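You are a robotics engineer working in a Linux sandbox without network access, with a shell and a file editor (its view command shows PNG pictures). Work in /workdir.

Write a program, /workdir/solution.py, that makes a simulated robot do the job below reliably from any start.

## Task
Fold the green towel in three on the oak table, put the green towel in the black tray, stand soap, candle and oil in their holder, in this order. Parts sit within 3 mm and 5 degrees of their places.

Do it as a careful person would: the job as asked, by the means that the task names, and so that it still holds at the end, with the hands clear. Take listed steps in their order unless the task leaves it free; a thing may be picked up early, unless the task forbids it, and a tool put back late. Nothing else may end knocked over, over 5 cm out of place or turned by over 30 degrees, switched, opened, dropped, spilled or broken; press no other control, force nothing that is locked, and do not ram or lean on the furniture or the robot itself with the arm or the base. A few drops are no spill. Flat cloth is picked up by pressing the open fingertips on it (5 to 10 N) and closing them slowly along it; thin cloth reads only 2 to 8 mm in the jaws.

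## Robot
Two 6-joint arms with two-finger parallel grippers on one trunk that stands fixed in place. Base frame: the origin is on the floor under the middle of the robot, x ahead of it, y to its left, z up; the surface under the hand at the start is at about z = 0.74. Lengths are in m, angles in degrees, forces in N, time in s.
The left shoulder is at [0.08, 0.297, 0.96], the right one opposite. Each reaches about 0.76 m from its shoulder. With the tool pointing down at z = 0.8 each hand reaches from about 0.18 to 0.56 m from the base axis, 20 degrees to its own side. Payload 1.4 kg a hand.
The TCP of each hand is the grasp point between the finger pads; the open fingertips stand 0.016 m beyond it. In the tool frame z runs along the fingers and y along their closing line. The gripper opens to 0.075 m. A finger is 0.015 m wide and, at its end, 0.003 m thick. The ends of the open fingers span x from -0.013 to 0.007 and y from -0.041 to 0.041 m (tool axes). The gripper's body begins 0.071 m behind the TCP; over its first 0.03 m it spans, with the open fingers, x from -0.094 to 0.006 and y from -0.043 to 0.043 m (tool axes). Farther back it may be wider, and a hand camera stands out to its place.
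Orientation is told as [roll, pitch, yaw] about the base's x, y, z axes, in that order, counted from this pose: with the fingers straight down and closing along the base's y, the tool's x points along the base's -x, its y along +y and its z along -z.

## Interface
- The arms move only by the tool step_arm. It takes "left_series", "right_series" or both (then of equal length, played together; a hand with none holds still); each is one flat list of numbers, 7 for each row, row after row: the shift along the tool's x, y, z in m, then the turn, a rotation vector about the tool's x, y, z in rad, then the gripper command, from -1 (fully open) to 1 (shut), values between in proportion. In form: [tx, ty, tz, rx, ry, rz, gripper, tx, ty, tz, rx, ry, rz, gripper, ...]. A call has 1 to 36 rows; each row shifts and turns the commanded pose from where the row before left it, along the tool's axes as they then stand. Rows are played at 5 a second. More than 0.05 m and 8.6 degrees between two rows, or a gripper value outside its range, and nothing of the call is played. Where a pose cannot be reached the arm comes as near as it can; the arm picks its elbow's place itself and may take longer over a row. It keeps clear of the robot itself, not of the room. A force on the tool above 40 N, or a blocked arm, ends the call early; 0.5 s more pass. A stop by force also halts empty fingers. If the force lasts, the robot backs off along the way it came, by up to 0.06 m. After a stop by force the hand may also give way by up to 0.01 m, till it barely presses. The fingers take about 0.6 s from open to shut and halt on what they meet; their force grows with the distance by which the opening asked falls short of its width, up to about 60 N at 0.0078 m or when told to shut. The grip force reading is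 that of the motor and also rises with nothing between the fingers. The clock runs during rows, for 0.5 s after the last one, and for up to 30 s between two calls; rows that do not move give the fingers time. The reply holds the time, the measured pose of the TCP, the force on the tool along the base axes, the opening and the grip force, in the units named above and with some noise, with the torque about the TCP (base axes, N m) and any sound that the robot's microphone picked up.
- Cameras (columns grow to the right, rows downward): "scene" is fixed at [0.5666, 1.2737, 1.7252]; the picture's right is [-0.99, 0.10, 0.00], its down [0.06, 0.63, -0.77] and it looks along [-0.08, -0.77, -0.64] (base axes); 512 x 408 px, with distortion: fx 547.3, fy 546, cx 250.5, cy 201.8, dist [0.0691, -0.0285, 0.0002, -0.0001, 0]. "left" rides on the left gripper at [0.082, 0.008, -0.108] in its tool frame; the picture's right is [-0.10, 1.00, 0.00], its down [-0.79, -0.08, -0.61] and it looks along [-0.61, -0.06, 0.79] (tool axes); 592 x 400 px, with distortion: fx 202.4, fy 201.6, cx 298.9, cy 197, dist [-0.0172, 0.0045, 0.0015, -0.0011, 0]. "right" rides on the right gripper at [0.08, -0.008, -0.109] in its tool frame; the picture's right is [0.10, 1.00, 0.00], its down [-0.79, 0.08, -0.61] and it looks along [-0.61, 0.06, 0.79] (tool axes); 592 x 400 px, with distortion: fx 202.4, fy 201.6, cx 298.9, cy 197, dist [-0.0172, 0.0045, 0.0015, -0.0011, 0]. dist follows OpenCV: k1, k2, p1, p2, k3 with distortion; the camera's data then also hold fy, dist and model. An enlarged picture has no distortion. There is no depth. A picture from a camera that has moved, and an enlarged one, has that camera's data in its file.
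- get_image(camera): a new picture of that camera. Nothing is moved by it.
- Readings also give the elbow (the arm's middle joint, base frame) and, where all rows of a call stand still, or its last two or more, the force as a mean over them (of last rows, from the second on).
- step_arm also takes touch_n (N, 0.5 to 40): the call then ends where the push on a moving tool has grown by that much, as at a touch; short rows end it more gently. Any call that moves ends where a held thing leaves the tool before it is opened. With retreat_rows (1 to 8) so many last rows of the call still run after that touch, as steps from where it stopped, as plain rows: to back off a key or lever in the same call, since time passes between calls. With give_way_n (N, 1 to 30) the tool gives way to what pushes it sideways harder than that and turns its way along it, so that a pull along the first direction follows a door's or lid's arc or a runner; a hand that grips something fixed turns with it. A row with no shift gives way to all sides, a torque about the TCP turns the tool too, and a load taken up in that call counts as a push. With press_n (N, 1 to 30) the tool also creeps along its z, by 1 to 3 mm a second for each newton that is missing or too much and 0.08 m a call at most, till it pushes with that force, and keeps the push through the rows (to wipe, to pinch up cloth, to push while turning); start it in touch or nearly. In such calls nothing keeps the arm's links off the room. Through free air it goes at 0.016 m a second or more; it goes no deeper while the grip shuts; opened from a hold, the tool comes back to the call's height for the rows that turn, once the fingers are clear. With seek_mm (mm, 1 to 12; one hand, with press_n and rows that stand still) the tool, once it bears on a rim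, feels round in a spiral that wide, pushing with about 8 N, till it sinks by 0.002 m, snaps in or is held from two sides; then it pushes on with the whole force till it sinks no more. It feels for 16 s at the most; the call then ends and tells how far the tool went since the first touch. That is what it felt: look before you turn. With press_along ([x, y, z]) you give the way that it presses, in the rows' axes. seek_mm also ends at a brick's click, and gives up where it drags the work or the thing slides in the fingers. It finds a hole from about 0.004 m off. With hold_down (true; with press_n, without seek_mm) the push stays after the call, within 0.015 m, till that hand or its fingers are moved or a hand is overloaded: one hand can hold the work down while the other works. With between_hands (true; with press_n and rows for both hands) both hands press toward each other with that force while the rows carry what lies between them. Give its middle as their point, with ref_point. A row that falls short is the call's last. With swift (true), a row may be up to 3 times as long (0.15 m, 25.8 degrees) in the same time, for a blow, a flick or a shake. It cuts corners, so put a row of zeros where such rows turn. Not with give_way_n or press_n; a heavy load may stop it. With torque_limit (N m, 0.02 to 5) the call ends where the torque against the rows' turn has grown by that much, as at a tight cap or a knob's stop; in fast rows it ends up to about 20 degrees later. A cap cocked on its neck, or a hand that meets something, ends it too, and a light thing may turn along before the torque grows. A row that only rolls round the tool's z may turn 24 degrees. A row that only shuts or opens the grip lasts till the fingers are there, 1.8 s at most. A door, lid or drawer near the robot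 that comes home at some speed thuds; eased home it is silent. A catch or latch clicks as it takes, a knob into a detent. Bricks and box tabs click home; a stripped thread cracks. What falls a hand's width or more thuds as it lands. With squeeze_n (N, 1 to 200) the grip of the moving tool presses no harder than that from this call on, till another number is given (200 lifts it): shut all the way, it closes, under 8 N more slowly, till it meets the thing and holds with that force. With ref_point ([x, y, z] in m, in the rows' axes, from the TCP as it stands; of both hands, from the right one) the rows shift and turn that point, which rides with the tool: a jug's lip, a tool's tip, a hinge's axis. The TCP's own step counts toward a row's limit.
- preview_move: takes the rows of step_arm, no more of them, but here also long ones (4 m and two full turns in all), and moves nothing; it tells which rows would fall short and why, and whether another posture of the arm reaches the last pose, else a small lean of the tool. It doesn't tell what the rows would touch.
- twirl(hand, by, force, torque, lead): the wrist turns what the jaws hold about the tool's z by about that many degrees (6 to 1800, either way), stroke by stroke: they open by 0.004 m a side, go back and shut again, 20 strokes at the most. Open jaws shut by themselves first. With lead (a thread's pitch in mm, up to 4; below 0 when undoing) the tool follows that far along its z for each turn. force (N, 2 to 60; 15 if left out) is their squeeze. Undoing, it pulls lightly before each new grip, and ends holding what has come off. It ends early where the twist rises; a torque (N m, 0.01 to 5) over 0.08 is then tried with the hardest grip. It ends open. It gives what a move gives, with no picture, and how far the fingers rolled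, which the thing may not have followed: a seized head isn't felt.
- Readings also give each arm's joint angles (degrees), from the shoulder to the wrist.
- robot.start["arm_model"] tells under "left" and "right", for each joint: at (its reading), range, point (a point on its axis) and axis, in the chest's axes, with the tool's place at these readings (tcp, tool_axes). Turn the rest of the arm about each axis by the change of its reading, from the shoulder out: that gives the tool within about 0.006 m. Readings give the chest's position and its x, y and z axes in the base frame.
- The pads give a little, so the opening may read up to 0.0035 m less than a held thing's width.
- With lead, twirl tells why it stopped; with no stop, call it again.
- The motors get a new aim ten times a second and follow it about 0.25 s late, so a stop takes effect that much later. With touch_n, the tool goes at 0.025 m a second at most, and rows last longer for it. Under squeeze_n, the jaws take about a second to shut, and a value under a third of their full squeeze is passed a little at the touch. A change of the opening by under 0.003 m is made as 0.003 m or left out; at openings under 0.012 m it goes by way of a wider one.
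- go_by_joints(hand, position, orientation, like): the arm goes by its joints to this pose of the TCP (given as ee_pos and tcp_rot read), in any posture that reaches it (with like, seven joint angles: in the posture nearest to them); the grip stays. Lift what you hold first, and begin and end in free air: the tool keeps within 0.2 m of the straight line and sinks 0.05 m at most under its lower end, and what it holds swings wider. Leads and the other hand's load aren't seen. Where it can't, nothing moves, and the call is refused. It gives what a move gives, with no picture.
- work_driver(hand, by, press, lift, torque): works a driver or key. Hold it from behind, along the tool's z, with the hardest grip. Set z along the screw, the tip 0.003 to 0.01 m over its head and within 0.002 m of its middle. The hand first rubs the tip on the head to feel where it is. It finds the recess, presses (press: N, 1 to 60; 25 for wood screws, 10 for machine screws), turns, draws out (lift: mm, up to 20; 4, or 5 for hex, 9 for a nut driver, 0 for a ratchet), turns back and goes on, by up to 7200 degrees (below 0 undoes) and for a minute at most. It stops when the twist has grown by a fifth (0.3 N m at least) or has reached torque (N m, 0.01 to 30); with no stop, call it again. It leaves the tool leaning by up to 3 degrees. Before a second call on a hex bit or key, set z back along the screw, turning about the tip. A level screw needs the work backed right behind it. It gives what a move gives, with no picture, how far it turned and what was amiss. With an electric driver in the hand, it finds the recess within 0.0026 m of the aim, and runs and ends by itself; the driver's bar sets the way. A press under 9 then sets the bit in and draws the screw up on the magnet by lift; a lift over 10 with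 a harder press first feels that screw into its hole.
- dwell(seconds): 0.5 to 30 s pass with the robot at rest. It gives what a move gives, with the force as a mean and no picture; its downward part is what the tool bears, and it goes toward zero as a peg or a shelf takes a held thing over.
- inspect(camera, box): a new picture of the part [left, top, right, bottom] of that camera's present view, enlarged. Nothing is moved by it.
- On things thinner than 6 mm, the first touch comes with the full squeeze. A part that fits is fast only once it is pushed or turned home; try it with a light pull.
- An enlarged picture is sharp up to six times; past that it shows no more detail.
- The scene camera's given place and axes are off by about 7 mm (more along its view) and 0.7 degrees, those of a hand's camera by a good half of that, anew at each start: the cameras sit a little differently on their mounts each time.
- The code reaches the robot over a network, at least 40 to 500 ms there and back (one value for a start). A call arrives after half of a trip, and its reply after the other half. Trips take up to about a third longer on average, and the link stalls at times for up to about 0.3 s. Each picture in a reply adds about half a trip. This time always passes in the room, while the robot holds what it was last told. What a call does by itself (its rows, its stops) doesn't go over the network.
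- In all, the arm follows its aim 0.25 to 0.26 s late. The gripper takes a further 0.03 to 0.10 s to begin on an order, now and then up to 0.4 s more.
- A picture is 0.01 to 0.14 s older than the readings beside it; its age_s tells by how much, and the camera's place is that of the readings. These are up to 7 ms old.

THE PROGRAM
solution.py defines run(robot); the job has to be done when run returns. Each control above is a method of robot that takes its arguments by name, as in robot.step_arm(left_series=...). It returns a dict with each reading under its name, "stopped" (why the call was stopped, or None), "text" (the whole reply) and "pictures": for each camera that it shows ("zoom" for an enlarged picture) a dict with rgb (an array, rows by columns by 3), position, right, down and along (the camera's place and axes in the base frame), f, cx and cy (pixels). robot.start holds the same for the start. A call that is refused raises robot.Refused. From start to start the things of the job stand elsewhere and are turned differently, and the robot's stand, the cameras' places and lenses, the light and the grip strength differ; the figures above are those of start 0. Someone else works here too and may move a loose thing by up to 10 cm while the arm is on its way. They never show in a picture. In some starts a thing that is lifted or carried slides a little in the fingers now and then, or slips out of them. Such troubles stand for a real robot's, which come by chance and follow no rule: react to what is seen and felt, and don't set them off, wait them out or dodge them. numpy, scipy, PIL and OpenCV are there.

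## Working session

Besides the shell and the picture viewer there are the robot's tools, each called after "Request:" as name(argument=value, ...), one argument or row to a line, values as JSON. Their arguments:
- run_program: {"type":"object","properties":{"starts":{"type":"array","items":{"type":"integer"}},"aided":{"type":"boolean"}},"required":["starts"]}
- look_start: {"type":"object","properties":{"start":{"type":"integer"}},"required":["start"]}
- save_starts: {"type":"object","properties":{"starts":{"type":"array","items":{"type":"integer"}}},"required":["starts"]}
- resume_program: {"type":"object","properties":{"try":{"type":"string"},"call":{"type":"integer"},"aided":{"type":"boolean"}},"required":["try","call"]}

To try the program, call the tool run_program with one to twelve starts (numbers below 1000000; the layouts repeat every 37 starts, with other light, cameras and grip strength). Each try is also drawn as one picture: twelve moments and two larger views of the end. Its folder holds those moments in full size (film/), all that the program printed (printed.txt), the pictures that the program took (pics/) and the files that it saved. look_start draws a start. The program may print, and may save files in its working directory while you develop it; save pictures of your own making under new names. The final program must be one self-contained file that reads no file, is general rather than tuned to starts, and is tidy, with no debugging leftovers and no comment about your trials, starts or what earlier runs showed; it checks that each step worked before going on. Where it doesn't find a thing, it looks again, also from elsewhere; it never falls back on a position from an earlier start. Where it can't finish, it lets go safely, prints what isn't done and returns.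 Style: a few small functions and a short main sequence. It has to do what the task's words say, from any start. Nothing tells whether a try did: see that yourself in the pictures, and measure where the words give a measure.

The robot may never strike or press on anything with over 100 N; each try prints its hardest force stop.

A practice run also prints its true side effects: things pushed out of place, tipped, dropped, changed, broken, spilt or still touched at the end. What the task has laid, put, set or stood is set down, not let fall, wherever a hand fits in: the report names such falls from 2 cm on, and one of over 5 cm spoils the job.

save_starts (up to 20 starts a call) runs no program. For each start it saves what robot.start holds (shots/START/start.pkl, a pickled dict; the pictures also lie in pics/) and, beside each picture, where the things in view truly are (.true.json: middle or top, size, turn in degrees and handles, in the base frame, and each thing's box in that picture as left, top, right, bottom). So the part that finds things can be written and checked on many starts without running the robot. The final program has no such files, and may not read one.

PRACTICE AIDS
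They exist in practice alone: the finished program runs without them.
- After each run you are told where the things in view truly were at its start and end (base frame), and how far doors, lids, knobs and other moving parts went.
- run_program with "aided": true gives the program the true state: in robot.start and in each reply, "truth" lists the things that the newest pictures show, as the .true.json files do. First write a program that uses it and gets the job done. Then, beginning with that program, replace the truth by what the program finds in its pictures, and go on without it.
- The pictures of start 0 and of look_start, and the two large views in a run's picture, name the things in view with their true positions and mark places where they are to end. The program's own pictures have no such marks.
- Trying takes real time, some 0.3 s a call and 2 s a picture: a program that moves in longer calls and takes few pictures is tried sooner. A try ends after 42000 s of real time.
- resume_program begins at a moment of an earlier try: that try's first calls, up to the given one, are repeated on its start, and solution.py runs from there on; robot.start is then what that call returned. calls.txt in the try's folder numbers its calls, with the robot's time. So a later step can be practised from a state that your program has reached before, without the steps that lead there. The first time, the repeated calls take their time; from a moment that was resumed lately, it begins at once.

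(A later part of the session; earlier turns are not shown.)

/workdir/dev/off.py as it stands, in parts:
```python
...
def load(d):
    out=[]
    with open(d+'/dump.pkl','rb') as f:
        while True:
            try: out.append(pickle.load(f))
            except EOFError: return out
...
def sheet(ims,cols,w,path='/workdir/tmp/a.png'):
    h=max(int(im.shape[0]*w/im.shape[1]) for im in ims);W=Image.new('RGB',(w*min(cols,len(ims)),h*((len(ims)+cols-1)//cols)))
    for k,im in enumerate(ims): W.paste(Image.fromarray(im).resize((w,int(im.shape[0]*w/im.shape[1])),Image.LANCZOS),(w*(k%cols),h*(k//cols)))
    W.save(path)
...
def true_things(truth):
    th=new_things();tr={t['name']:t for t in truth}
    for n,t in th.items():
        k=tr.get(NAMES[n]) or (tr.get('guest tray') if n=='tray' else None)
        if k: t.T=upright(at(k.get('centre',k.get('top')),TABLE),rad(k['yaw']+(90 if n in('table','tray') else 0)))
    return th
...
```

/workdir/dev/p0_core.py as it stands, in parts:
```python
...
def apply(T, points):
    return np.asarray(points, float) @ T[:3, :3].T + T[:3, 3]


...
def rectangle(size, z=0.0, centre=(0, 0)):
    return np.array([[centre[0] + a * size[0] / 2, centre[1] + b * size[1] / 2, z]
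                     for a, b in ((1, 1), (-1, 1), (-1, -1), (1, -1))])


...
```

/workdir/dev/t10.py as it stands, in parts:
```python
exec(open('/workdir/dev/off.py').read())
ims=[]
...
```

```bash
cd /workdir && cat dev/p4_cell.py dev/p5_towel.py dev/dbg.py dev/x2.py dev/show.py dev/off.py dev/build.sh
```

```text
# ---------------------------------------------------------------- the work place

CLEAR = TABLE + 0.13


class Cell:
    """The robot and what it knows of the things on the table."""

    def __init__(self, robot):
        self.robot = robot
        self.left, self.right = self.arms = Arm(robot, "left"), Arm(robot, "right")
        self.scene = SceneCamera(robot)
        self.things = new_things()
        self.table, self.tray, self.holder = (self.things[name] for name in ("table", "tray", "holder"))

    def other(self, arm):
        return self.right if arm is self.left else self.left


def lowest_point(T):
    return min(apply(T, part)[:, 2].min() for part in hand_parts(WIDEST) + (CAMERA_PLACE[None] + [0.025, 0, 0],))


def over_things(T):
    return shifted(T, max(CLEAR - lowest_point(T), 0) * UP)


def way_to(arm, T):
    """Poses that lead up from the table, across above all things, and down to a pose."""
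    start = over_things(arm.T)
    return [start] + [over_things(station) for station in arm.arc(over_things(T), start)] + [T]


def travel(goals, rest=0):
    move({arm: way_to(arm, T) for arm, T in goals.items()}, step=0.045, rest=rest)


def park(*arms):
    goals = {arm: arm.parked() for arm in arms if norm(arm.T[:3, 3] - arm.parked()[:3, 3]) > 0.03}
    if goals:
        travel(goals)


def surroundings(thing, border):
    return apply(thing.T, np.vstack([ring(norm(thing.size[:2]) / 2 + border, z, count=8) for z in (0, thing.size[2])]))


def spot(cell, thing, view):
    return (spot_item if thing.name in ITEMS else spot_flat)(thing, view, cell.table)


def scene_views(cell, view):
    """The scene camera's view and enlarged parts of it that cover the table, each with the whole view."""
    yield view, view
    for y, x in product((0.4, 0.05, -0.35), (-0.17, 0.17)):
        yield cell.scene.zoom(view, apply(cell.table.T, rectangle((0.42, 0.46), 0.03, (x, y)))), view


def hand_views(cell):
    """Views of the table from the hands' cameras, one arm at a time; the other has to be parked."""
    for arm in cell.arms:
        for y, x in product((0.3, 0.0, -0.3), (-0.15, 0.15)):
            target = apply(cell.table.T, [x, y * arm.side, 0])
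            place = np.clip(at(target, 1.0) * [1, arm.side, 1], [0.3, -0.1, 0], [0.45, 0.5, 2]) * [1, arm.side, 1]
            T = looking_at(target, place, arm.bearing(place))
            if roomy(arm, T, cell.table):
                travel({arm: T}, rest=1)
                yield (arm.look(),) * 2
        park(arm)


def find(cell, thing, views):
    """Look for a thing in one view after another; returns a close view of it."""
    for part, whole in views:
        if spot(cell, thing, part):
            close = whole.source.zoom(whole, surroundings(thing, 0.04))
            if sharpen(thing, close) > 0.45:
                return close
    raise Failed(f"the {thing.name} is not to be seen")


def survey(cell, names=("tray", "holder") + ITEMS):
    """Find the table and the named things, with the arms out of the way; returns the views that show them."""
    park(*cell.arms)
    views = [cell.scene.look()]
    cell.table.T = best_rectangle(views[0], cell.table, views[0].mask("wood") * 0.5, rad(np.arange(-60, 61, 2)), 0.012)[1]
    refine(cell.table, views, (0.03, 0.015, 0.008))
    for name in names:
        views.append(find(cell, cell.things[name], chain(scene_views(cell, views[0]), hand_views(cell))))
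        if views[-1].source is not cell.scene:
            park(*cell.arms)
    return views


def get_bearings(cell):
    """Find all things, and calibrate the arms and cameras on them while none of them moves."""
    marks = [cell.things[name] for name in ("tray", "holder", "soap", "candle")]
    for _ in range(3):
        views = survey(cell)
        for arm in cell.arms:
            for T in tour_poses(arm, cell.things):
                travel({arm: T}, rest=1)
                views.append(arm.look())
            park(arm)
        misfit = calibrate(views, cell.things)
        before = [mark.middle for mark in marks]
        survey(cell)
        log("misfit", misfit, [round(1000 * norm(mark.middle - place)) for mark, place in zip(marks, before)])
        if misfit < 0.7 and all(norm(mark.middle - place) < 0.012 for mark, place in zip(marks, before)):
            return
        for camera in (*cell.arms, cell.scene):
            camera.errors = 0 * camera.errors
    raise Failed("the cameras could not be calibrated")


# ---------------------------------------------------------------- handling cloth

LENGTH, WIDTH = 0.5, 0.3
PAD = np.array([-0.003, 0.0, TIP])


def yaw_of(T):
    """How far a tool is turned about its own axis, counted as if it pointed straight down."""
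    axis = np.cross(T[:3, 2], -UP)
    return azimuth(-turn(unit(axis) * np.arccos(np.clip(-T[2, 2], -1, 1))) @ T[:3, 0])


def carry(routes, yaws=None, step=0.035, rest=0):
    """Lead the fingertips of one hand, or of both in step, through lists of points; the hands lean as they must."""
    paths = {}
    for arm, route in routes.items():
        route = [arm.tip] + list(route)
        points = np.vstack([np.linspace(a, b, 7)[1:] for a, b in zip(route, route[1:])])
        start = wrap(yaw_of(arm.T) - arm.bearing(arm.tip))
        end = start if yaws is None else wrap(yaws[arm] - arm.bearing(points[-1]))
        turns = np.interp(np.arange(len(points)), [-1, min(11, len(points) - 1)], [start, end])
        paths[arm] = [arm.leaning(point, arm.bearing(point) + np.clip(twist, -1.85, 1.85)) for point, twist in zip(points, turns)]
        if any(T is None for T in paths[arm]):
            raise Failed(f"the {arm.name} hand cannot reach along its way")
    move(paths, step=step, rest=rest)


def pinch_pose(arm, point, yaw, leeway=0):
    """A pose with both fingertips level on a point, turned about as asked; None if there is none in reach."""
    choices = []
    for twist, flip, tilt in product(range(-leeway, leeway + 1, 15), (0, np.pi), range(-36, 37, 4)):
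        T = pose(point, tool(yaw + flip + rad(twist), rad(tilt))) @ pose(-PAD)
        if arm.slack(T) > 8:
            choices.append((abs(tilt) + abs(twist) / 4 + abs(joints_for(arm.shoulder, T)[0][5]), T))
    return min(choices, key=lambda entry: entry[0])[1] if choices else None


def pinch(arms_poses, opening=0.045, force=7):
    """Press the open fingertips on the cloth and close them slowly along it."""
    for arm in arms_poses:
        arm.opening = opening
    travel({arm: shifted(T, 0.03 * UP) for arm, T in arms_poses.items()})
    move({arm: [shifted(T, 0.008 * UP)] for arm, T in arms_poses.items()}, step=0.012, rest=1)
    openings = [opening] * 6 + list(np.linspace(opening, 0, 10)[1:]) + [0, 0]
    for arm in arms_poses:
        play({arm: [(arm.read @ pose([0.0006 * (i % 2 == 0), 0, 0]), value) for i, value in enumerate(openings)]}, press_n=force)
        arm.opening = 0


# ---- development harness (not part of the final program)
import sys, time, pickle, traceback, os
np.set_printoptions(precision=3, suppress=True, linewidth=220)
NAMES={'table':'oak table','tray':'black tray','holder':'stone holder','soap':'guest soap','candle':'votive candle','oil':'bath oil','towel':'green towel'}
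class Spy:
    def __init__(s, robot):
        s.r, s.start, s.Refused, s.n, s.truth, s.t0 = robot, robot.start, robot.Refused, 0, {}, time.time()
        s.note(robot.start)
    def note(s, r):
        for t in r.get('truth', []) or []: s.truth[t['name']] = t
    def __getattr__(s, name):
        def call(**kw):
            t = time.time(); r = getattr(s.r, name)(**kw); s.n += 1; s.note(r)
            if 'time' in r and 'left_ee_pos' in r:
                arms = [a for a in ('left', 'right') if a + '_series' in kw]
                extra = [l for l in r['text'].split('\n') if not l.startswith(('left', 'right', 'chest', 'time', 'stopped'))]
                print('  #%d t=%.0f/%.0f' % (s.n, r['time'], time.time() - s.t0), *['%s%d %s w%.1f F%s' % (a[0].upper(), len(kw[a + '_series']) // 7, np.array(r[a + '_ee_pos']), 1000 * r[a + '_grip_width'], np.round(r[a + '_ft_force']).astype(int)) for a in arms],
                      {k: v for k, v in kw.items() if 'series' not in k} or '', (r['stopped'] or '')[:110], extra or '')
            return r
        return call
def log(*a): print(*a)
def save_state(cell, tag):
    d = dict(n=cell.robot.n, errors=[c.errors for c in (cell.left, cell.right, cell.scene)], things={k: t.T for k, t in cell.things.items()},
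             opening=[a.opening for a in cell.arms], start=cell.robot.start, extra=getattr(cell, 'extra', {}))
    pickle.dump(d, open('state_%s.pkl' % tag, 'wb')); print('STATE', tag, 'call', cell.robot.n)
def load_state(robot, tag):
    """Find the saved state that belongs to this resumed moment."""
    import glob
    now = robot.start
    for f in sorted(glob.glob('/workdir/runs/*/state_%s.pkl' % tag), reverse=True):
        if os.path.basename(os.path.dirname(f)).split('start')[-1].split('_')[0] != START_OF(): continue
        d = pickle.load(open(f, 'rb')); print('loaded', f)
        robot.start = d['start']; cell = Cell(robot); robot.n = d['n']
        for c, e in zip((cell.left, cell.right, cell.scene), d['errors']): c.errors = e
        for k, T in d['things'].items(): cell.things[k].T = T
        for a, o in zip(cell.arms, d['opening']): a.take(now); a.opening = o
        cell.extra = d['extra']
        return cell
def truth(cell, name):
    return cell.robot.truth.get(NAMES[name])
def mine(cell, p):
    """True points in the calibrated frame."""
    return apply(upright(0, cell.scene.errors[6]), p)
def report_things(cell):
    for n, t in cell.things.items():
        k = truth(cell, n) or (cell.robot.truth.get('guest tray') if n == 'tray' else None)
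        if k and t.T is not None:
            print('   ', n, ((t.T[:2, 3] - mine(cell, k.get('centre', k.get('top')))[:2]) * 1000).round(1),
                  round(wrap(np.degrees(azimuth(t.T[:3, 0]) - cell.scene.errors[6]) - k['yaw'] - (90 if n in ('table', 'tray') else 0), 360 if n == 'holder' else 180), 1))
def img8(v): return np.ascontiguousarray((np.clip(v.rgb if hasattr(v, 'rgb') else v, 0, 1) * 255).astype(np.uint8))
SHOT = [0]
def shot(im, tag):
    SHOT[0] += 1; cv2.imwrite('dbg_%02d_%s.png' % (SHOT[0], tag), (im if getattr(im, 'dtype', 0) == np.uint8 else img8(im))[..., ::-1])
def run(robot):
    sys.stdout = open('log.txt', 'w', buffering=1)
    try: experiment(Spy(robot))
    except Exception: traceback.print_exc(file=sys.stdout); print('EXC', file=sys.stderr)
def corners(cell, tag=None, c=None, size=0.36):
    v = cell.scene.look()
    t = truth(cell, 'towel'); k = mine(cell, np.array(t['own_corners']))
    print('TOWEL', tag, k.round(3).tolist(), t['lies_open'], t['top_z'])
    if tag:
        m = mine(cell, t['centre']) if c is None else c
        z = cell.scene.zoom(v, [m + d for d in ring(size, 0, count=8) * 0.8] + [m + [0, 0, 0.1]]); im = img8(z)
        for i, p in enumerate(z.pixels(k)): cv2.putText(im, str(i), tuple(np.clip(p, -999, 999).astype(int)), 0, 0.5, (255, 0, 0), 1)
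        cv2.putText(im, tag, (5, 400), 0, 0.6, (255, 255, 255), 1); shot(im, tag)
    return k
def handshot(arm, tag):
    im = img8(arm.look())[:300, 100:490].copy(); cv2.putText(im, tag, (5, 290), 0, 0.6, (255, 255, 255), 1); shot(im, tag)
def let_go(*arms):
    set_jaws(arms, 0.04)
    move({a: [over_things(a.T)] for a in arms})
def tip_pinch(arm, tip, inward, inset=0.018, tag='', yaw=None):
    d = unit(at(inward, 0))
    T = pinch_pose(arm, at(tip, TABLE + 0.004) + inset * d, azimuth(d) if yaw is None else yaw, 90 if yaw is None else 15)
    pinch({arm: T}); handshot(arm, tag)
def site_of(cell):
    y0 = cell.tray.points[:, 1].max(); y1 = min(t.points[:, 1].min() for n, t in cell.things.items() if n not in ('table', 'tray'))
    print('corridor', y0, y1)
    return np.clip(0, y0 + 0.17, max(y1 - 0.18, y0 + 0.15)) if y1 - y0 > 0.33 else y1 - 0.18
def diagonal(cell):
    L, R = cell.arms; ys = site_of(cell)
    k = corners(cell, 'heap'); m = mine(cell, truth(cell, 'towel')['centre'])
    tip_pinch(R, k[0], m - k[0], tag='pinch c0')
    carry({R: [R.tip + 0.06 * UP, at(m, 1.0), at(m, 1.2), [0.42, ys, 1.36]]}, rest=2)
    carry({R: [[0.42, ys + 0.08, 1.34], [0.42, ys - 0.03, 1.25], [0.42, ys - 0.15, 1.15], [0.42, ys - 0.27, 1.1]]})
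    k = corners(cell, 'trail', np.array([0.42, ys, 0.85]))
    tip_pinch(L, k[2], R.tip - k[2], tag='pinch c2')
    carry({L: [L.tip + 0.05 * UP, [0.33, ys + 0.08, 0.95], [0.3, ys + 0.13, 1.07]], R: [R.tip, [0.36, ys - 0.33, 1.08], [0.3, ys - 0.41, 1.07]]}, rest=2)
    corners(cell, 'stretch', np.array([0.35, ys - 0.1, 0.9]))
    carry({L: [[0.33, ys + 0.13, 1.0], [0.45, ys + 0.13, 0.87], [0.58, ys + 0.13, 0.80]], R: [[0.33, ys - 0.41, 1.0], [0.45, ys - 0.41, 0.87], [0.58, ys - 0.41, 0.80]]}, step=0.025)
    let_go(R); park(R)
    k = corners(cell, 'laid', np.array([0.45, ys - 0.1, 0.75]))
    save_state(cell, 'laid')
    return k
def first_fold(cell, k):
    L, R = cell.arms; ys = site_of(cell)
    d = unit(unit(k[2] - k[3]) + unit(k[0] - k[3]))
    tip_pinch(R, k[3], d, tag='pinch c3')
    w = 0.125
    carry({L: [L.tip + 0.05 * UP, [0.42, ys + w, 1.0], [0.3, ys + w, 1.28]], R: [R.tip + 0.05 * UP, [0.36, ys - w, 1.0], [0.3, ys - w, 1.28]]}, rest=3)
    corners(cell, 'hang', np.array([0.33, ys, 1.0]))
    way = [(0.27, 1.25), (0.33, 1.16), (0.45, 1.03), (0.56, 0.92)]
    carry({a: [[x, ys + a.side * w, z] for x, z in way] for a in cell.arms}, step=0.025)
    corners(cell, 'lay', np.array([0.42, ys, 0.8]))
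    way = [(0.6, 0.89), (0.53, 0.86), (0.47, 0.80), (0.44, 0.765)]
    carry({a: [[x, ys + a.side * w, z] for x, z in way] for a in cell.arms}, step=0.02)
    let_go(L, R); park(L, R)
    k = corners(cell, 'fold1', np.array([0.42, ys, 0.74]), 0.3)
    save_state(cell, 'fold1')
def experiment(robot):
    cell = Cell(robot)
    get_bearings(cell); report_things(cell); save_state(cell, 'cal')
    first_fold(cell, diagonal(cell))
import sys,glob,os,fnmatch
from PIL import Image, ImageDraw
# usage: show.py run[,run] 'pattern[,pattern]' w [cols] -> tmp/a.png ; one row per start
runs=sys.argv[1].split(',');pats=sys.argv[2].split(',');w=int(sys.argv[3]);cols=int(sys.argv[4]) if len(sys.argv)>4 else 99
rows=[]
for r in runs:
    for d in sorted(glob.glob('/workdir/runs/%s*'%(r.zfill(3) if r.isdigit() else r))):
        fs=[f for f in sorted(glob.glob(d+'/dbg_*.png')) if any(fnmatch.fnmatch(os.path.basename(f)[4:-4].split('_',1)[1],p) for p in pats)]
        rows+=[fs[i:i+cols] for i in range(0,len(fs),cols)]
h=int(w*0.8);W=Image.new('RGB',(w*max(map(len,rows)),h*len(rows)))
for j,fs in enumerate(rows):
  for k,f in enumerate(fs):
    im=Image.open(f).convert('RGB');s=min(w/im.width,h/im.height);im=im.resize((int(im.width*s),int(im.height*s)),Image.LANCZOS);ImageDraw.Draw(im).text((3,3),f.split('/')[3].replace('start','s')+' '+os.path.basename(f)[4:-4],fill=(255,255,0));W.paste(im,(w*k,h*j))
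W.save('/workdir/tmp/a.png');print(W.size)
# offline helpers
import glob
exec(''.join(open(f).read() for f in sorted(glob.glob('/workdir/dev/p[0-9]_*.py'))))
import pickle,json,time,sys
from PIL import Image
np.set_printoptions(precision=3,suppress=True,linewidth=220)
NAMES={'table':'oak table','tray':'black tray','holder':'stone holder','soap':'guest soap','candle':'votive candle','oil':'bath oil','towel':'green towel'}
def load(d):
    out=[]
    with open(d+'/dump.pkl','rb') as f:
        while True:
            try: out.append(pickle.load(f))
            except EOFError: return out
class Fake:
    def __init__(s,start): s.start=start
def img(v): return np.ascontiguousarray((np.clip(v.rgb,0,1)*255).astype(np.uint8))
def sheet(ims,cols,w,path='/workdir/tmp/a.png'):
    h=max(int(im.shape[0]*w/im.shape[1]) for im in ims);W=Image.new('RGB',(w*min(cols,len(ims)),h*((len(ims)+cols-1)//cols)))
    for k,im in enumerate(ims): W.paste(Image.fromarray(im).resize((w,int(im.shape[0]*w/im.shape[1])),Image.LANCZOS),(w*(k%cols),h*(k//cols)))
    W.save(path)
def draw(im,v,pts,col=(0,255,255),closed=True):
    cv2.polylines(im,[(np.clip(v.pixels(pts),-1e4,1e4)*16).round().astype(np.int32)],closed,col,1,cv2.LINE_AA,4)
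def true_things(truth):
    th=new_things();tr={t['name']:t for t in truth}
    for n,t in th.items():
        k=tr.get(NAMES[n]) or (tr.get('guest tray') if n=='tray' else None)
        if k: t.T=upright(at(k.get('centre',k.get('top')),TABLE),rad(k['yaw']+(90 if n in('table','tray') else 0)))
    return th
def picture(f):
    p=json.load(open(f[:-4]+'.json'));p['rgb']=np.asarray(Image.open(f).convert('RGB'));return p
def fake_cell(st): return Cell(Fake(pickle.load(open(f'/workdir/shots/{st}/start.pkl','rb'))))
#!/bin/bash
cd /workdir; cat dev/p[0-9]_*.py dev/dbg.py dev/$1.py > solution.py; python -m py_compile solution.py
```

```bash
cd /workdir && ls runs/013_start19 && python dev/show.py 13 '*' 400 4
```

```text
calls.txt
dbg_01_heap.png
dbg_02_pinch c0.png
dbg_03_trail.png
dbg_04_pinch c2.png
dbg_05_stretch.png
film
film.png
log.txt
pics
printed.txt
solution.py
state_cal.pkl
(1600, 1600)
```

View /workdir/tmp/a.png

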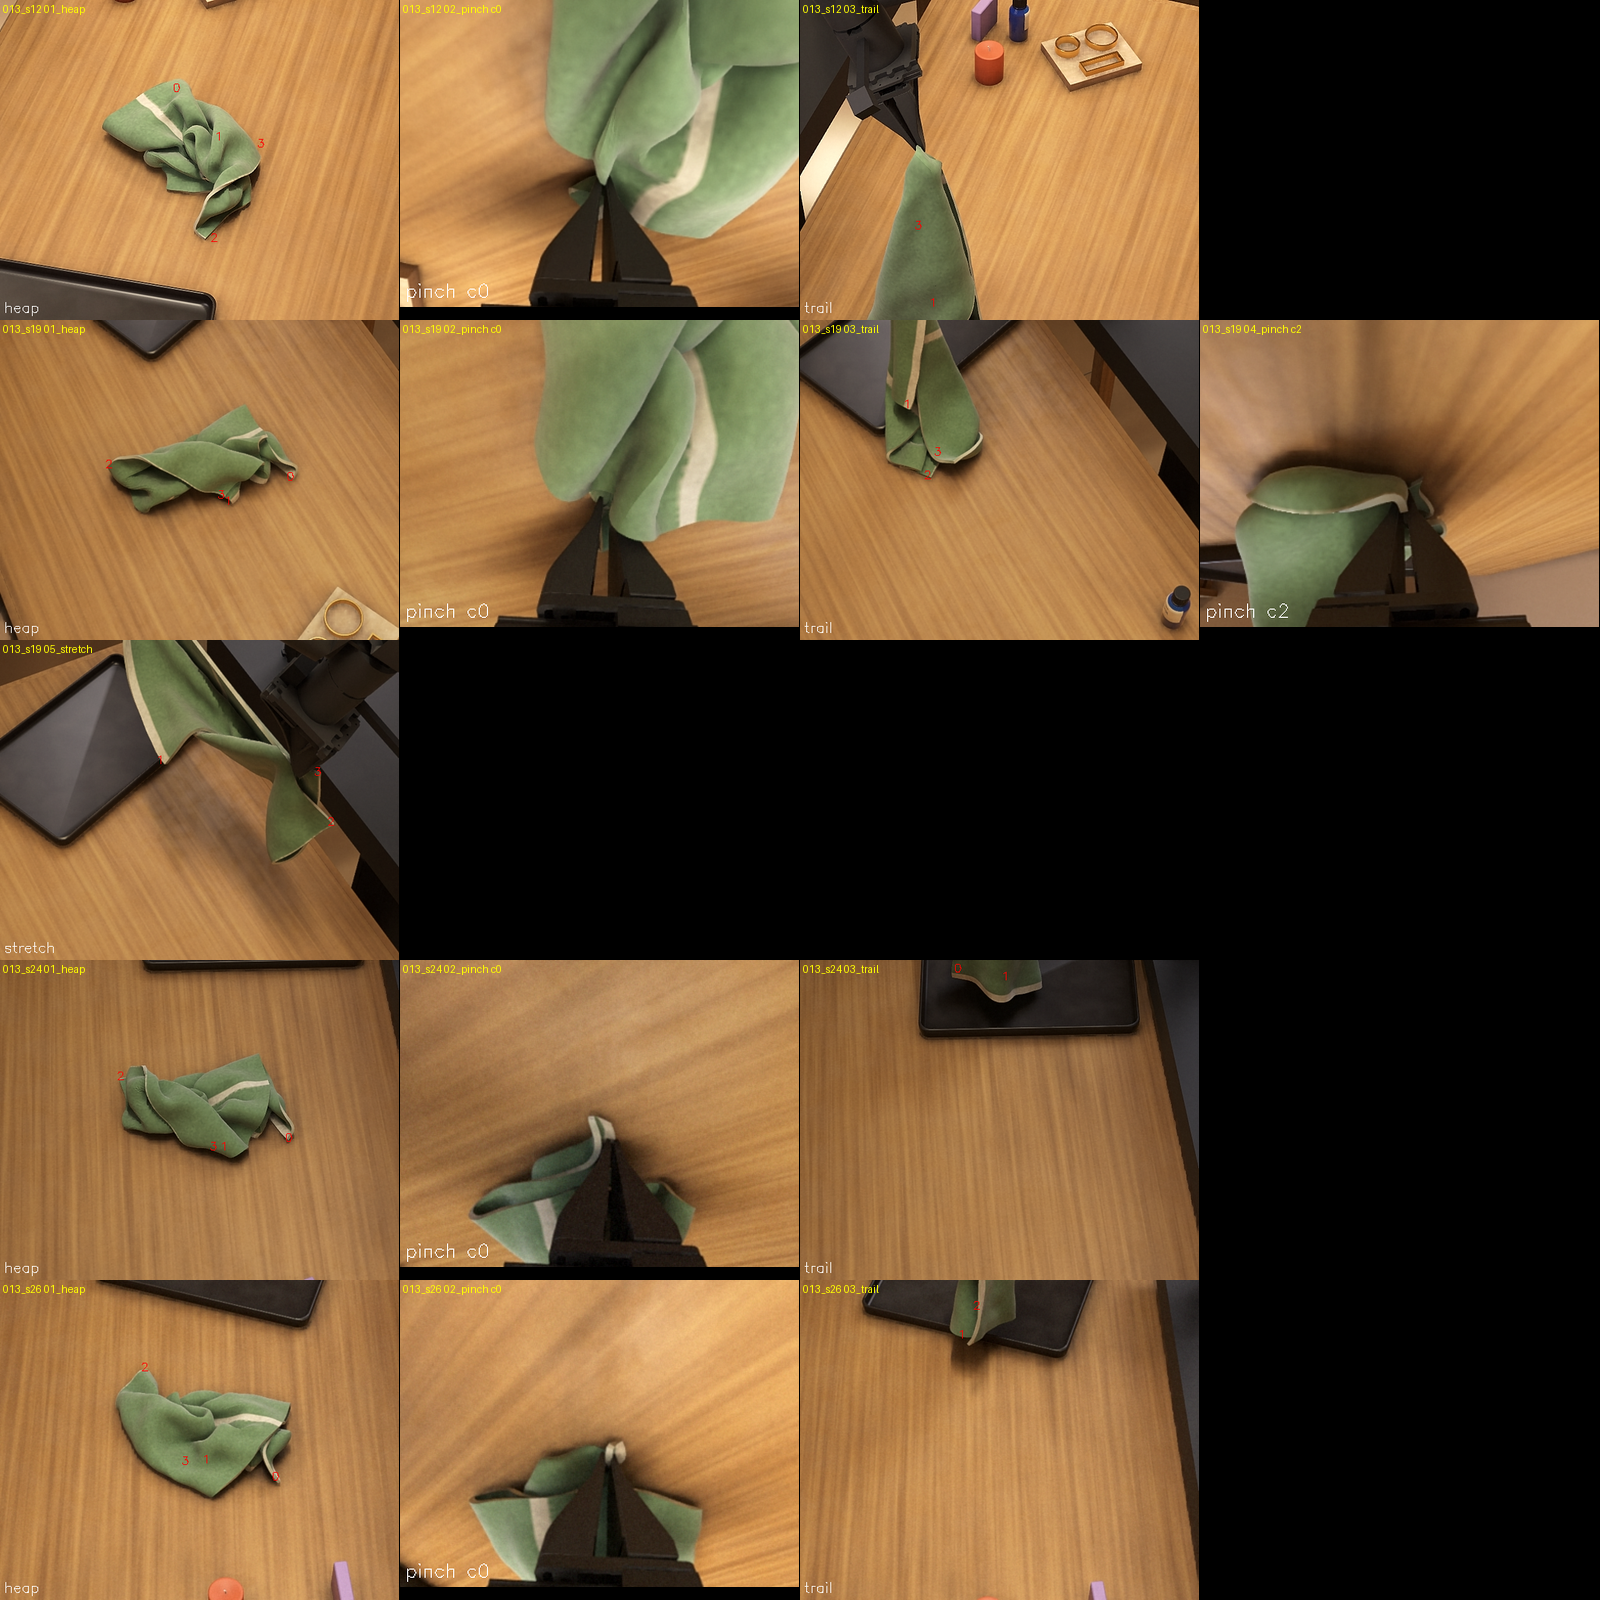

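```bash
cd /workdir && cat > dev/lay.py <<'E'
exec(open('/workdir/dev/off.py').read())
ims=[]
for st in range(37):
    f=sorted(glob.glob(f'shots/{st}/pics/*scene*.true.json'))[0]; tr=json.load(open(f)); tr=tr if isinstance(tr,list) else tr['things']
    th=true_things(tr); im=np.full((330,240,3),255,np.uint8)
    px=lambda p:(np.stack([(np.asarray(p)[...,0]+0.0)*230,(0.62-np.asarray(p)[...,1])*230],-1)).round().astype(np.int32)
    for y in (-.6,-.4,-.2,0,.2,.4): cv2.line(im,tuple(px([0,y])),tuple(px([1,y])),(225,225,225) if y else (170,170,255),1)
    for x in (.2,.4,.6,.8): cv2.line(im,tuple(px([x,1])),tuple(px([x,-1])),(225,225,225),1)
    for n,c in (('table',(200,140,60)),('tray',(0,0,0)),('holder',(120,120,120)),('soap',(200,80,200)),('candle',(255,60,0)),('oil',(0,0,255))):
        t=th[n]
        if t.T is not None: cv2.polylines(im,[px(apply(t.T,rectangle(t.size)))],True,c,2 if n!='table' else 1)
    t=[k for k in tr if k['name']=='green towel'][0]; cv2.circle(im,tuple(px(t['centre'])),25,(0,160,0),1)
    for s in (1,-1): cv2.circle(im,tuple(px([0.06,0.3*s])),int(0.65*230),(200,230,230),1)
    cv2.putText(im,str(st),(5,20),0,0.7,(255,0,0),2); ims.append(im)
    if st==0: print(t)
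sheet(ims,8,240)
E
python dev/lay.py
```

```text
{'name': 'green towel', 'centre': [0.533, 0.028, 0.769], 'corners': [[0.413, 0.082, 0.757], [0.448, -0.051, 0.765], [0.664, -0.047, 0.743], [0.644, 0.045, 0.743]], 'top_z': 0.815, 'own_corners': [[0.424, 0.092, 0.748], [0.53, 0.086, 0.743], [0.664, -0.047, 0.743], [0.528, 0.089, 0.75]], 'lies_open': 0.19, 'box': [177, 172, 266, 212]}
```

View /workdir/tmp/a.png

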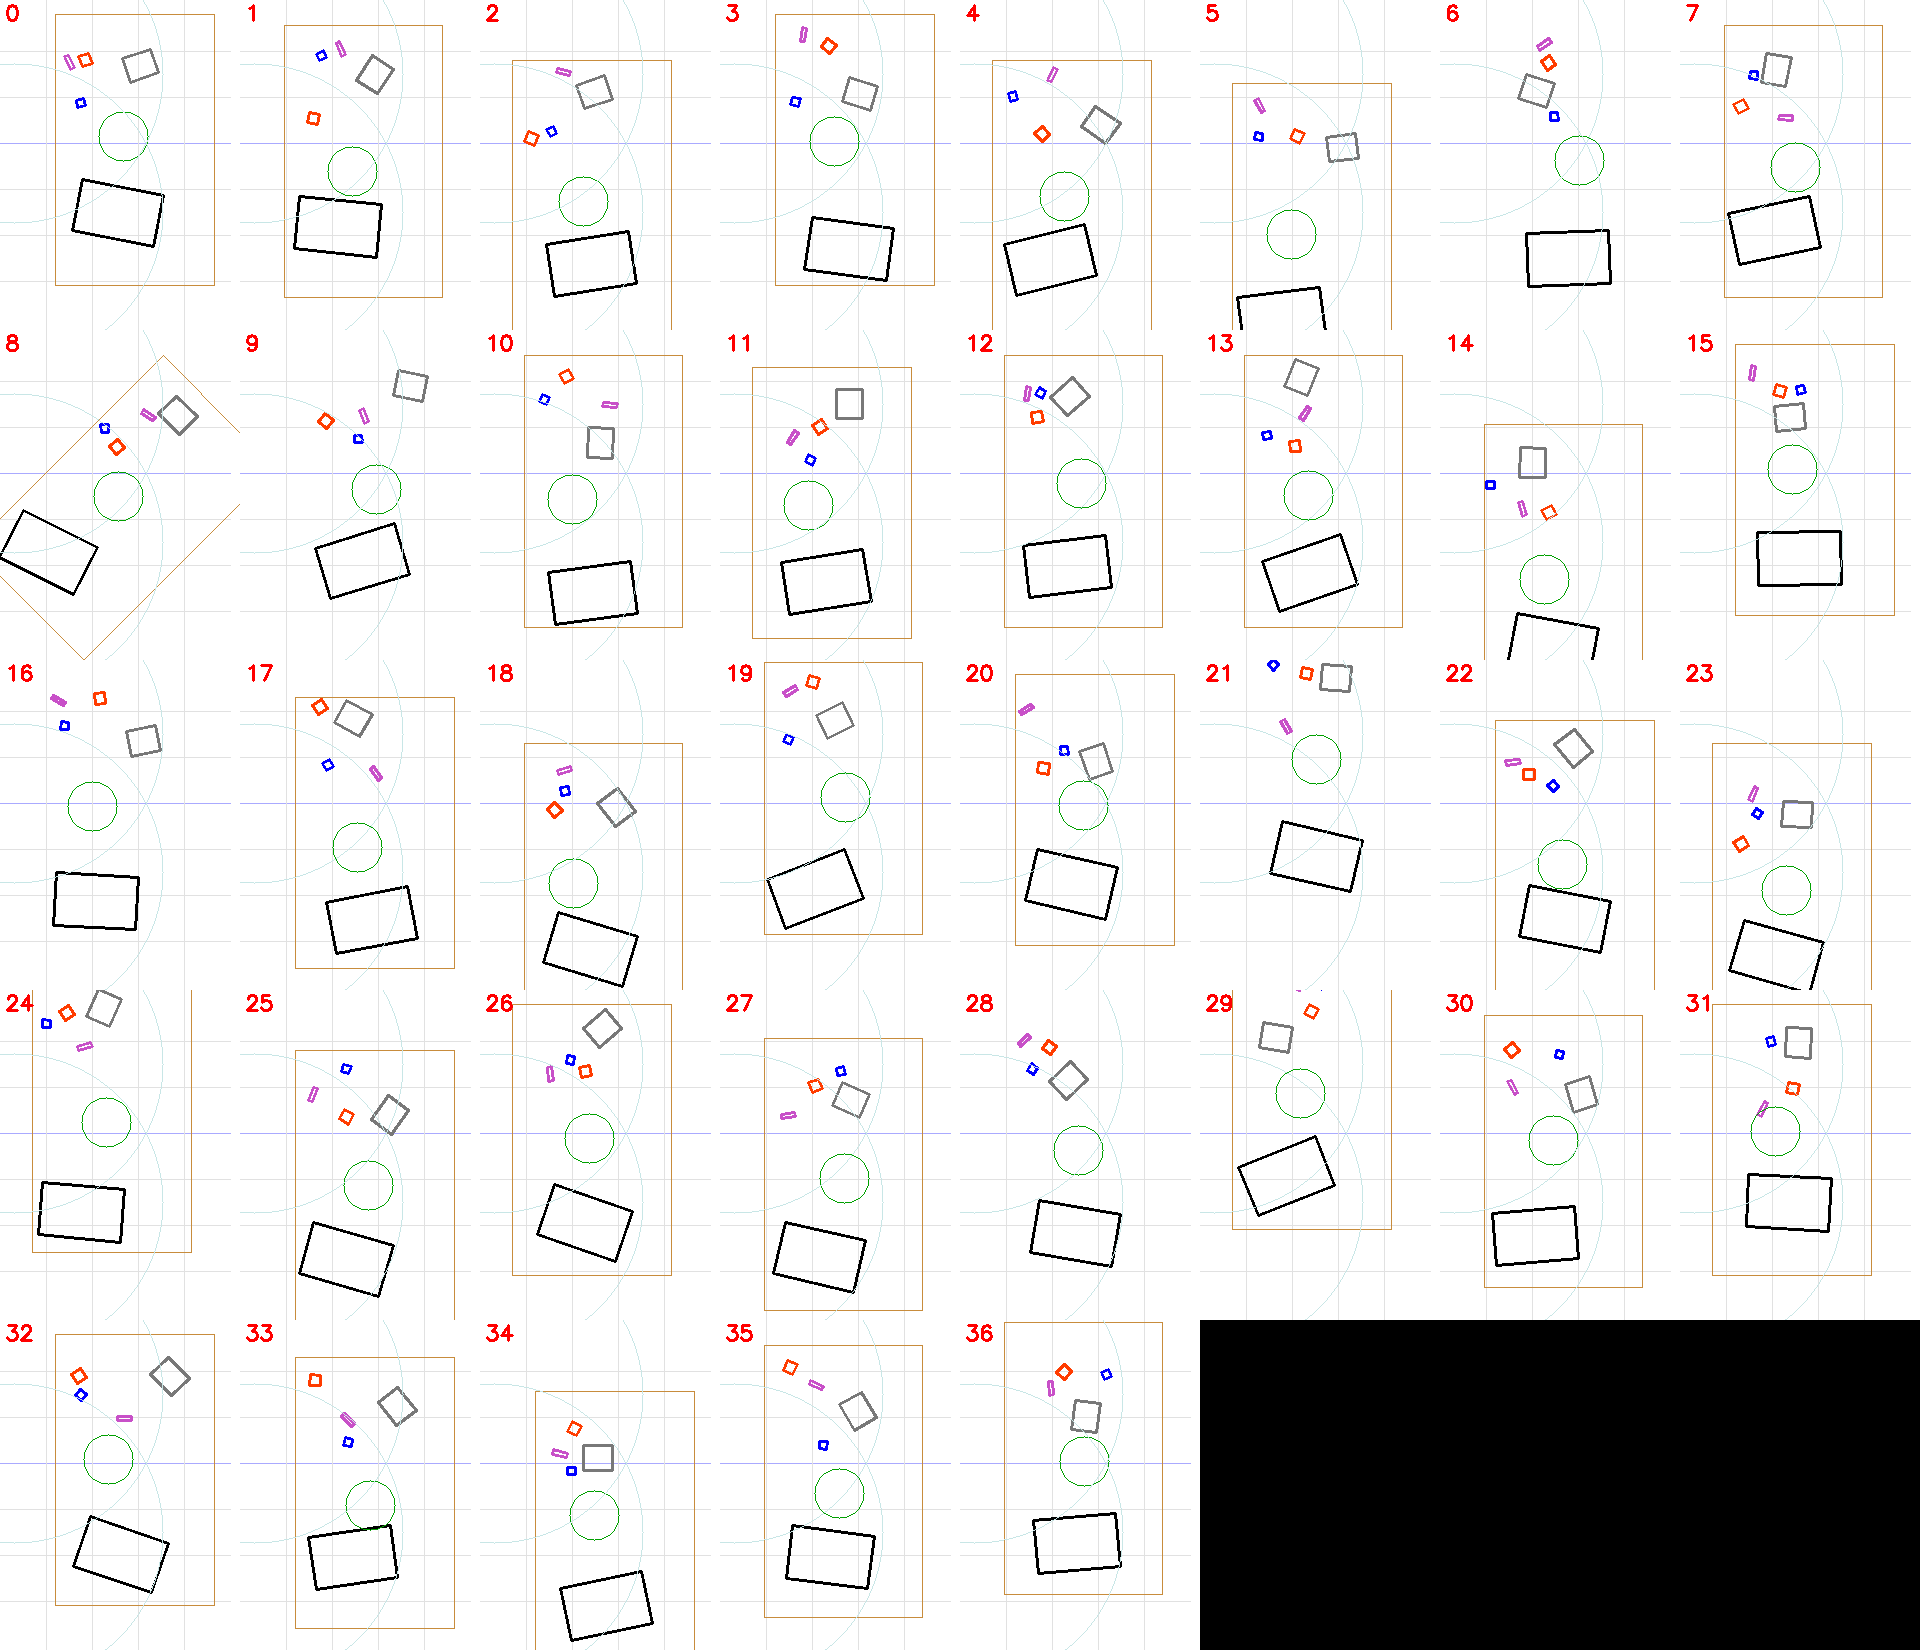

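```bash
cd /workdir && python - <<'E'
from PIL import Image
import glob
fs=['runs/013_start19/dbg_05_stretch.png','runs/013_start19/dbg_03_trail.png','runs/013_start12/dbg_01_heap.png','runs/013_start24/dbg_01_heap.png']
W=Image.new('RGB',(1400,1116))
for i,f in enumerate(fs):
    W.paste(Image.open(f).resize((700,558),Image.LANCZOS),(700*(i%2),558*(i//2)))
W.save('tmp/a.png')
E
cat dev/p2_things.py dev/p3_calib.py
```

```text
# ---------------------------------------------------------------- rigid things

HOLDER_SIZE, PLATE = (0.128, 0.109), 0.014
ITEMS = ("soap", "candle", "oil")
SEATS = {"soap": (0.0, 0.0354), "candle": (-0.0282, -0.0208), "oil": (0.033, -0.0206)}
RIMS = [along_loop(rectangle((0.0655, 0.0235), PLATE + 0.011, SEATS["soap"]), 0.005)[0],
        ring(0.0257, PLATE + 0.011, SEATS["candle"]), ring(0.019, PLATE + 0.014, SEATS["oil"])]


class Thing:
    """A rigid thing: the corners of its convex shape, and the pose of the middle of its foot."""

    def __init__(self, name, shape, size):
        self.name, self.shape, self.size = name, np.vstack(shape), size
        self.T = None

    @property
    def middle(self):
        return apply(self.T, self.size[2] / 2 * UP)

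    @property
    def points(self):
        return apply(self.T, self.shape)

    def outline(self, view, T=None):
        """The corners of the shape that form its outline in a view."""
        pixels = view.pixels(apply(self.T if T is None else T, self.shape)).astype(np.float32)
        return self.shape[cv2.convexHull(pixels, returnPoints=False)[:, 0]]

    def blot(self, view, T=None):
        """Centre and area of its outline in a view."""
        return hull_middle(view.pixels(apply(self.T if T is None else T, self.shape)))


def rounded(size, radius, z):
    corners = ring(radius, z, count=20) @ turn(np.pi / 20 * UP).T
    return corners + np.sign(corners) * [size[0] / 2 - radius, size[1] / 2 - radius, 0]


def box(size, edge):
    inner = np.array(size[:2]) - 2 * edge
    return [rectangle(inner, 0), rectangle(inner, size[2])] + [
        rectangle(inner + grown, z) for z in (edge, size[2] - edge) for grown in ((2 * edge, 0), (0, 2 * edge))]


def new_things():
    return {thing.name: thing for thing in (
        Thing("table", [rectangle(TABLE_SIZE)], TABLE_SIZE + (0.0,)),
        Thing("tray", [rounded(TRAY_SIZE, 0.012, z) for z in (0.002, 0.018)], TRAY_SIZE + (0.022,)),
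        Thing("holder", [rectangle(HOLDER_SIZE, PLATE)], HOLDER_SIZE + (0.03,)),
        Thing("soap", box((0.0595, 0.0178, 0.06), 0.002), (0.06, 0.018, 0.06)),
        Thing("candle", [ring(0.0227, 0.001), ring(0.0227, 0.053), ring(0.021, 0.055)], (0.046, 0.046, 0.055)),
        Thing("oil", [ring(0.0165, 0), ring(0.0165, 0.058), ring(0.011, 0.084)], (0.033, 0.033, 0.084)))}


def edge_matches(thing, view, reach):
    """Points on a thing's outline, and for each the nearby edge of the picture: pixel, normal and strength."""
    points, ways = along_loop(thing.outline(view), max(thing.size) / 25)
    pixels = view.pixels(apply(thing.T, points))
    ahead = view.pixels(apply(thing.T, points + 1e-3 * ways)) - pixels
    normals = np.column_stack([ahead[:, 1], -ahead[:, 0]]) / (np.linalg.norm(ahead, axis=1, keepdims=True) + 1e-9)
    span = np.clip(reach * view.scale(thing.middle), 2, 60)
    offsets = np.arange(-span - 1, span + 1.01, 0.5)
    lines = pixels[:, None] + offsets[:, None] * normals[:, None]
    values = sample(view.contrast(thing.name), lines)
    drop = np.nan_to_num(values[:, :-4] - values[:, 4:]) * (view.shows(lines, 1) & np.isfinite(values)).all(1)[:, None]
    best = np.argmax(drop * (1 - 0.5 * (offsets[2:-2] / span) ** 2), axis=1)
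    peak = np.maximum(drop, 0) ** 2 * (np.abs(np.arange(drop.shape[1]) - best[:, None]) <= 3)
    found = pixels + normals * ((peak @ offsets[2:-2]) / (peak.sum(1) + 1e-12))[:, None]
    return points, found, normals, np.clip(drop[np.arange(len(best)), best] / 0.06, 0, 1)


def refine(thing, views, reaches, leeway=(0.05, 0.05, 0, 0, 0, 0.5)):
    """Fit a thing's pose to the edges in some views; returns the share of its outline that matches."""
    scales = [view.scale(thing.middle) for view in views]
    start, x = thing.T, np.zeros(6)
    for reach in reaches:
        matches = [edge_matches(thing, view, reach) for view in views]
        strength = np.concatenate([match[3] for match in matches])

        def gaps(x):
            T = start @ motion(x * leeway)
            return np.concatenate([((view.pixels(apply(T, points)) - found) * normals).sum(1) / max(reach * scale / 4, 0.5)
                                   for view, scale, (points, found, normals, _) in zip(views, scales, matches)])

        x = optimize.least_squares(lambda x: np.r_[gaps(x) * strength, x], x, loss="cauchy", max_nfev=12).x
        thing.T = start @ motion(x * leeway)
    return float(np.mean((np.abs(gaps(x)) < 2) * strength))


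def best_rectangle(view, thing, filling, yaws, step, allowed=None):
    """Score and pose of the rectangle with the clearest edges, among those that a mask fills well."""
    image, best = view.contrast(thing.name), (-np.inf, None)
    a, b = (round(side / 2 / step) for side in thing.size[:2])
    for yaw in yaws:
        grid = plan_grid(upright([0.5, -0.1, TABLE + thing.shape[:, 2].max()], yaw), 0.8 + a * step, step)
        pixels = view.pixels(grid)
        values = np.where(view.shows(pixels), sample(image, pixels), np.nan)
        score = cv2.blur(sample(filling, pixels), (2 * a + 1, 2 * b + 1))
        for axis, half, length in ((1, a, (1, 2 * b + 1)), (0, b, (2 * a + 1, 1))):
            rise = np.nan_to_num(np.roll(values, -1, axis) - np.roll(values, 1, axis))
            rise = cv2.blur(np.clip(rise / 0.12, -1, 1), length)
            score += (np.roll(rise, half, axis) - np.roll(rise, -half, axis)) / 4
        if allowed is not None:
            score[~allowed(grid)] = -np.inf
        cell = np.unravel_index(np.argmax(score), score.shape)
        best = max(best, (score[cell], upright(at(grid[cell], TABLE), yaw)), key=lambda entry: entry[0])
    return best


def brass_share(view, T):
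    """How well the parts of the holder that differ from its stone agree with its rims in this pose."""
    walls = np.zeros(view.size[::-1], np.uint8)
    for rim, share in product(RIMS, np.linspace(0, 1, 8)):
        loop = view.pixels(apply(T, rim - share * (rim[0, 2] - PLATE) * UP))
        cv2.polylines(walls, [loop.round().astype(np.int32)], True, 1, max(1, round(0.002 * view.scale(T[:3, 3]))))
    plate = view.cover(apply(T, rectangle(np.array(HOLDER_SIZE) - 0.01, PLATE))) & ~view.hidden
    if not walls[plate].any():
        return 0.0
    colour = view.hsv[1][plate]
    return float(np.nan_to_num(np.corrcoef(walls[plate], np.abs(colour - np.median(colour)))[0, 1]))


def overlap(a, b):
    return (a & b).sum() / max((a | b).sum(), 1)


def spot_item(item, view, table):
    """Set an item's pose from the best patch of its colour on the table; returns whether there is one."""
    mask = view.mask(item.name) & ~view.hidden
    for pixels in blobs(mask, 4):
        middle = view.on_plane(pixels.mean(0), TABLE + item.size[2] / 2)
        area = len(pixels) / view.scale(middle) ** 2
        if outside(table.T, TABLE_SIZE, middle) < 0 and (0.00003 if item.name == "oil" else 0.0005) < area < 0.008:
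            item.T = max((upright(at(middle, TABLE), yaw) for yaw in rad(range(0, 180 if item.name == "soap" else 1, 10))),
                         key=lambda T: overlap(view.cover(apply(T, item.shape)), mask))
            return True
    return False


def spot_flat(thing, view, table):
    """Set the pose of the tray or the holder from its rectangle on the table; returns whether it shows."""
    colour, step = {"tray": ("black", 0.01), "holder": ("stone", 0.005)}[thing.name]
    score, T = best_rectangle(view, thing, view.mask(colour) * 0.6, rad(np.arange(-90, 90, 6)), step,
                              lambda grid: outside(table.T, TABLE_SIZE, grid) < -0.04)
    if score > 0.55:
        thing.T = T
    return score > 0.55


def sharpen(thing, view):
    """Fit a thing that is roughly known to a close view; returns the share of its outline that matches."""
    if thing.name == "tray":
        return refine(thing, [view], (0.04, 0.02, 0.012))
    if thing.name in ITEMS:
        return refine(thing, [view], (0.03, 0.015, 0.007, 0.003))
    start, tries = thing.T, []
    for quarter in range(4):
        thing.T = start @ upright(0, quarter * np.pi / 2)
        tries.append((refine(thing, [view], (0.015, 0.007, 0.004)), thing.T))
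    share, thing.T = max(tries, key=lambda entry: 0.3 * entry[0] + brass_share(view, entry[1]))
    return share


# ---------------------------------------------------------------- calibration

FINGERTIPS = np.array([[0.004, -0.0397, TIP], [0.004, 0.0397, TIP]])


def colour_blot(thing, view):
    """Middle of the patch of a thing's colour near where it is expected, if that shows whole; else None."""
    expected, area = thing.blot(view)
    spoilt = ndimage.binary_dilation(view.hidden, border_value=1)
    for pixels in blobs(view.mask(thing.name), max(0.5 * area, 25)):
        middle, size = hull_middle(pixels)
        if norm(middle - expected) < 0.05 * view.scale(thing.middle) + 0.12 * view.f[0] and 0.6 < size / area < 1.4:
            return None if spoilt[tuple(pixels.astype(int).T[::-1])].any() else middle
    return None


def adjust(views, things, errors_in, trust=1.0):
    """Fit the calibration of the views' cameras and the things' places so that errors_in(view) gets small."""
    sources = list(dict.fromkeys(view.source for view in views))
    places = [thing.T for thing in things]
    leeway = np.concatenate([source.leeway for source in sources] + [[0.03, 0.03, 0.2]] * len(things))

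    def errors(x, chosen=views):
        values = x * leeway
        for source in sources:
            source.errors, values = np.split(values, [len(source.leeway)])
        for thing, T, (dx, dy, yaw) in zip(things, places, values.reshape(-1, 3)):
            thing.T = T @ upright([dx, dy, 0], yaw)
        for view in chosen:
            view.T = view.source.camera_pose(view)
        return np.concatenate([errors_in(view) for view in chosen])

    x = np.concatenate([source.errors / source.leeway for source in sources] + [np.zeros(3 * len(things))])
    for softness in (8, 3, 1, 1):
        now = errors(x)
        slopes = np.column_stack([(errors(x + 0.01 * step) - now) / 0.01 for step in np.eye(len(x))])
        change = np.zeros(len(x))
        for _ in range(6):
            weighed = trust * slopes.T / (1 + ((now + slopes @ change) / softness) ** 2)
            change = np.linalg.solve(weighed @ slopes + np.eye(len(x)), -weighed @ now - x)
        x += change
    return errors(x)


def fingertip_pixels(views):
    """Where the two open fingertips show in a hand's camera: the ends of what stays dark in all its views."""
    found = []
    for expected in views[0].pixels(apply(views[0].hand, FINGERTIPS)):
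        window = expected + np.stack(np.meshgrid(*[np.arange(-16, 16.1, 0.25)] * 2), -1)
        light = np.percentile([sample(view.rgb[..., 0], window) for view in views], 80, axis=0)
        finger = blobs(light <= np.percentile(light, [5, 70]).mean(), 1)[0]
        found.append(expected - 16 + finger[finger[:, 1] < finger[:, 1].min() + 6].mean(0) / 4)
    return np.array(found)


def calibrate(views, things):
    """Calibrate arms and cameras from views of resting things: by patches of colour first, then by edges."""
    marks = [things[name] for name in ("soap", "candle")]
    blots = {view: [(thing, colour_blot(thing, view)) for thing in marks] for view in views}
    tours = {view.source: [v for v in views if v.source is view.source] for view in views if isinstance(view.source, Arm)}
    tips = {tour[0]: fingertip_pixels(tour) for tour in tours.values()}

    def tip_errors(view):
        return (view.pixels(apply(view.source.hand_pose(view), FINGERTIPS)) - tips[view]).ravel() if view in tips else []

    def blot_errors(view):
        return np.r_[tip_errors(view), np.ravel([(thing.blot(view)[0] - middle) / (0.003 * view.f[0])
                                                 for thing, middle in blots[view] if middle is not None])]

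    def edge_errors(view):
        return np.concatenate([np.tile(tip_errors(view), 10)] + [
            ((view.pixels(apply(thing.T, points)) - found) * normals).sum(1)[strength > 0.9]
            / (0.002 * view.f[0] + 0.1 * reach * view.scale(thing.middle))
            for thing, points, found, normals, strength in matches[view]])

    adjust(views, marks, blot_errors)
    marks += [things[name] for name in ("tray", "holder")]
    for reach in (0.03, 0.012, 0.005):
        matches = {view: [(thing, *edge_matches(thing, view, reach)) for thing in marks] for view in views}
        errors = adjust(views, marks, edge_errors, trust=0.1)
    return float(np.median(np.abs(errors)))


def in_clear_view(arm, T, points):
    """Which points the hand's camera would see beyond the fingers in a tool pose."""
    local = apply(inverse(T @ arm.mount), points)
    x, y = (local[:, :2] / np.maximum(local[:, 2:], 1e-3)).T
    return (np.abs(x) < 1.25) & (y > -0.85) & (y < -0.2 + 0.45 * np.maximum(np.abs(x) - 0.3, 0))


def looking_at(point, place, yaw):
    """The tool pose at a place from which the hand's camera has a point in its clear view."""
    axes = tool(yaw)
    for _ in range(3):
        now, wanted = axes @ unit([-0.2, 0, 1]), unit(point - place - axes @ CAMERA_PLACE)
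        axes = turn(np.cross(now, wanted)) @ axes
    return pose(place, axes)


def roomy(arm, T, table):
    """Whether a hand that looks about in this pose keeps well away from all things, the robot and the wall."""
    hand = arm.balls(T)[10:]
    return (arm.slack(T) > 8 and (hand[:, 2] - hand[:, 3]).min() > 0.87 and (hand[:, 0] - hand[:, 3]).min() > 0.16
            and arm.side * T[1, 3] > -0.15 and apply(inverse(table.T), hand[:, :3])[:, 0].max() < 0.24)


def tour_poses(arm, things, count=10):
    """Widely differing poses over the table from which the hand's camera sees many of the marks."""
    random, choices = np.random.default_rng(0), []
    marks = np.array([things[name].middle for name in ("soap", "candle", "holder", "tray")])
    for _ in range(2500):
        place = random.uniform([0.22, -0.15, 0.91], [0.62, 0.5, 1.12]) * [1, arm.side, 1]
        T = looking_at(random.dirichlet([0.7] * 4) @ marks, place, arm.bearing(place) + random.uniform(-1.9, 1.9))
        seen = in_clear_view(arm, T, marks)
        if T[2, 2] < -0.4 and seen[:2].any() and roomy(arm, T, things["table"]):
            choices.append((min(seen.sum(), 3), joints_for(arm.shoulder, T)[0]))
    if len(choices) < count:
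        raise Failed(f"the {arm.name} hand's camera cannot see enough of the things")
    choices = [q for _, q in sorted(choices, key=lambda entry: -entry[0])[:max(100, len(choices) // 2)]]
    scaled = np.array(choices) * [1.5, 1, 1, 1, 1.5, 0.7]
    chosen, order = [0], [joints_for(arm.shoulder, arm.T)[0]]
    while len(chosen) < count:
        chosen.append(int(np.linalg.norm(scaled[:, None] - scaled[chosen], axis=-1).min(1).argmax()))
    while chosen:
        order.append(choices[chosen.pop(int(np.argmin([np.abs(choices[i] - order[-1]).max() for i in chosen])))])
    return [pose_for(arm.shoulder, q) for q in order[1:]]
```

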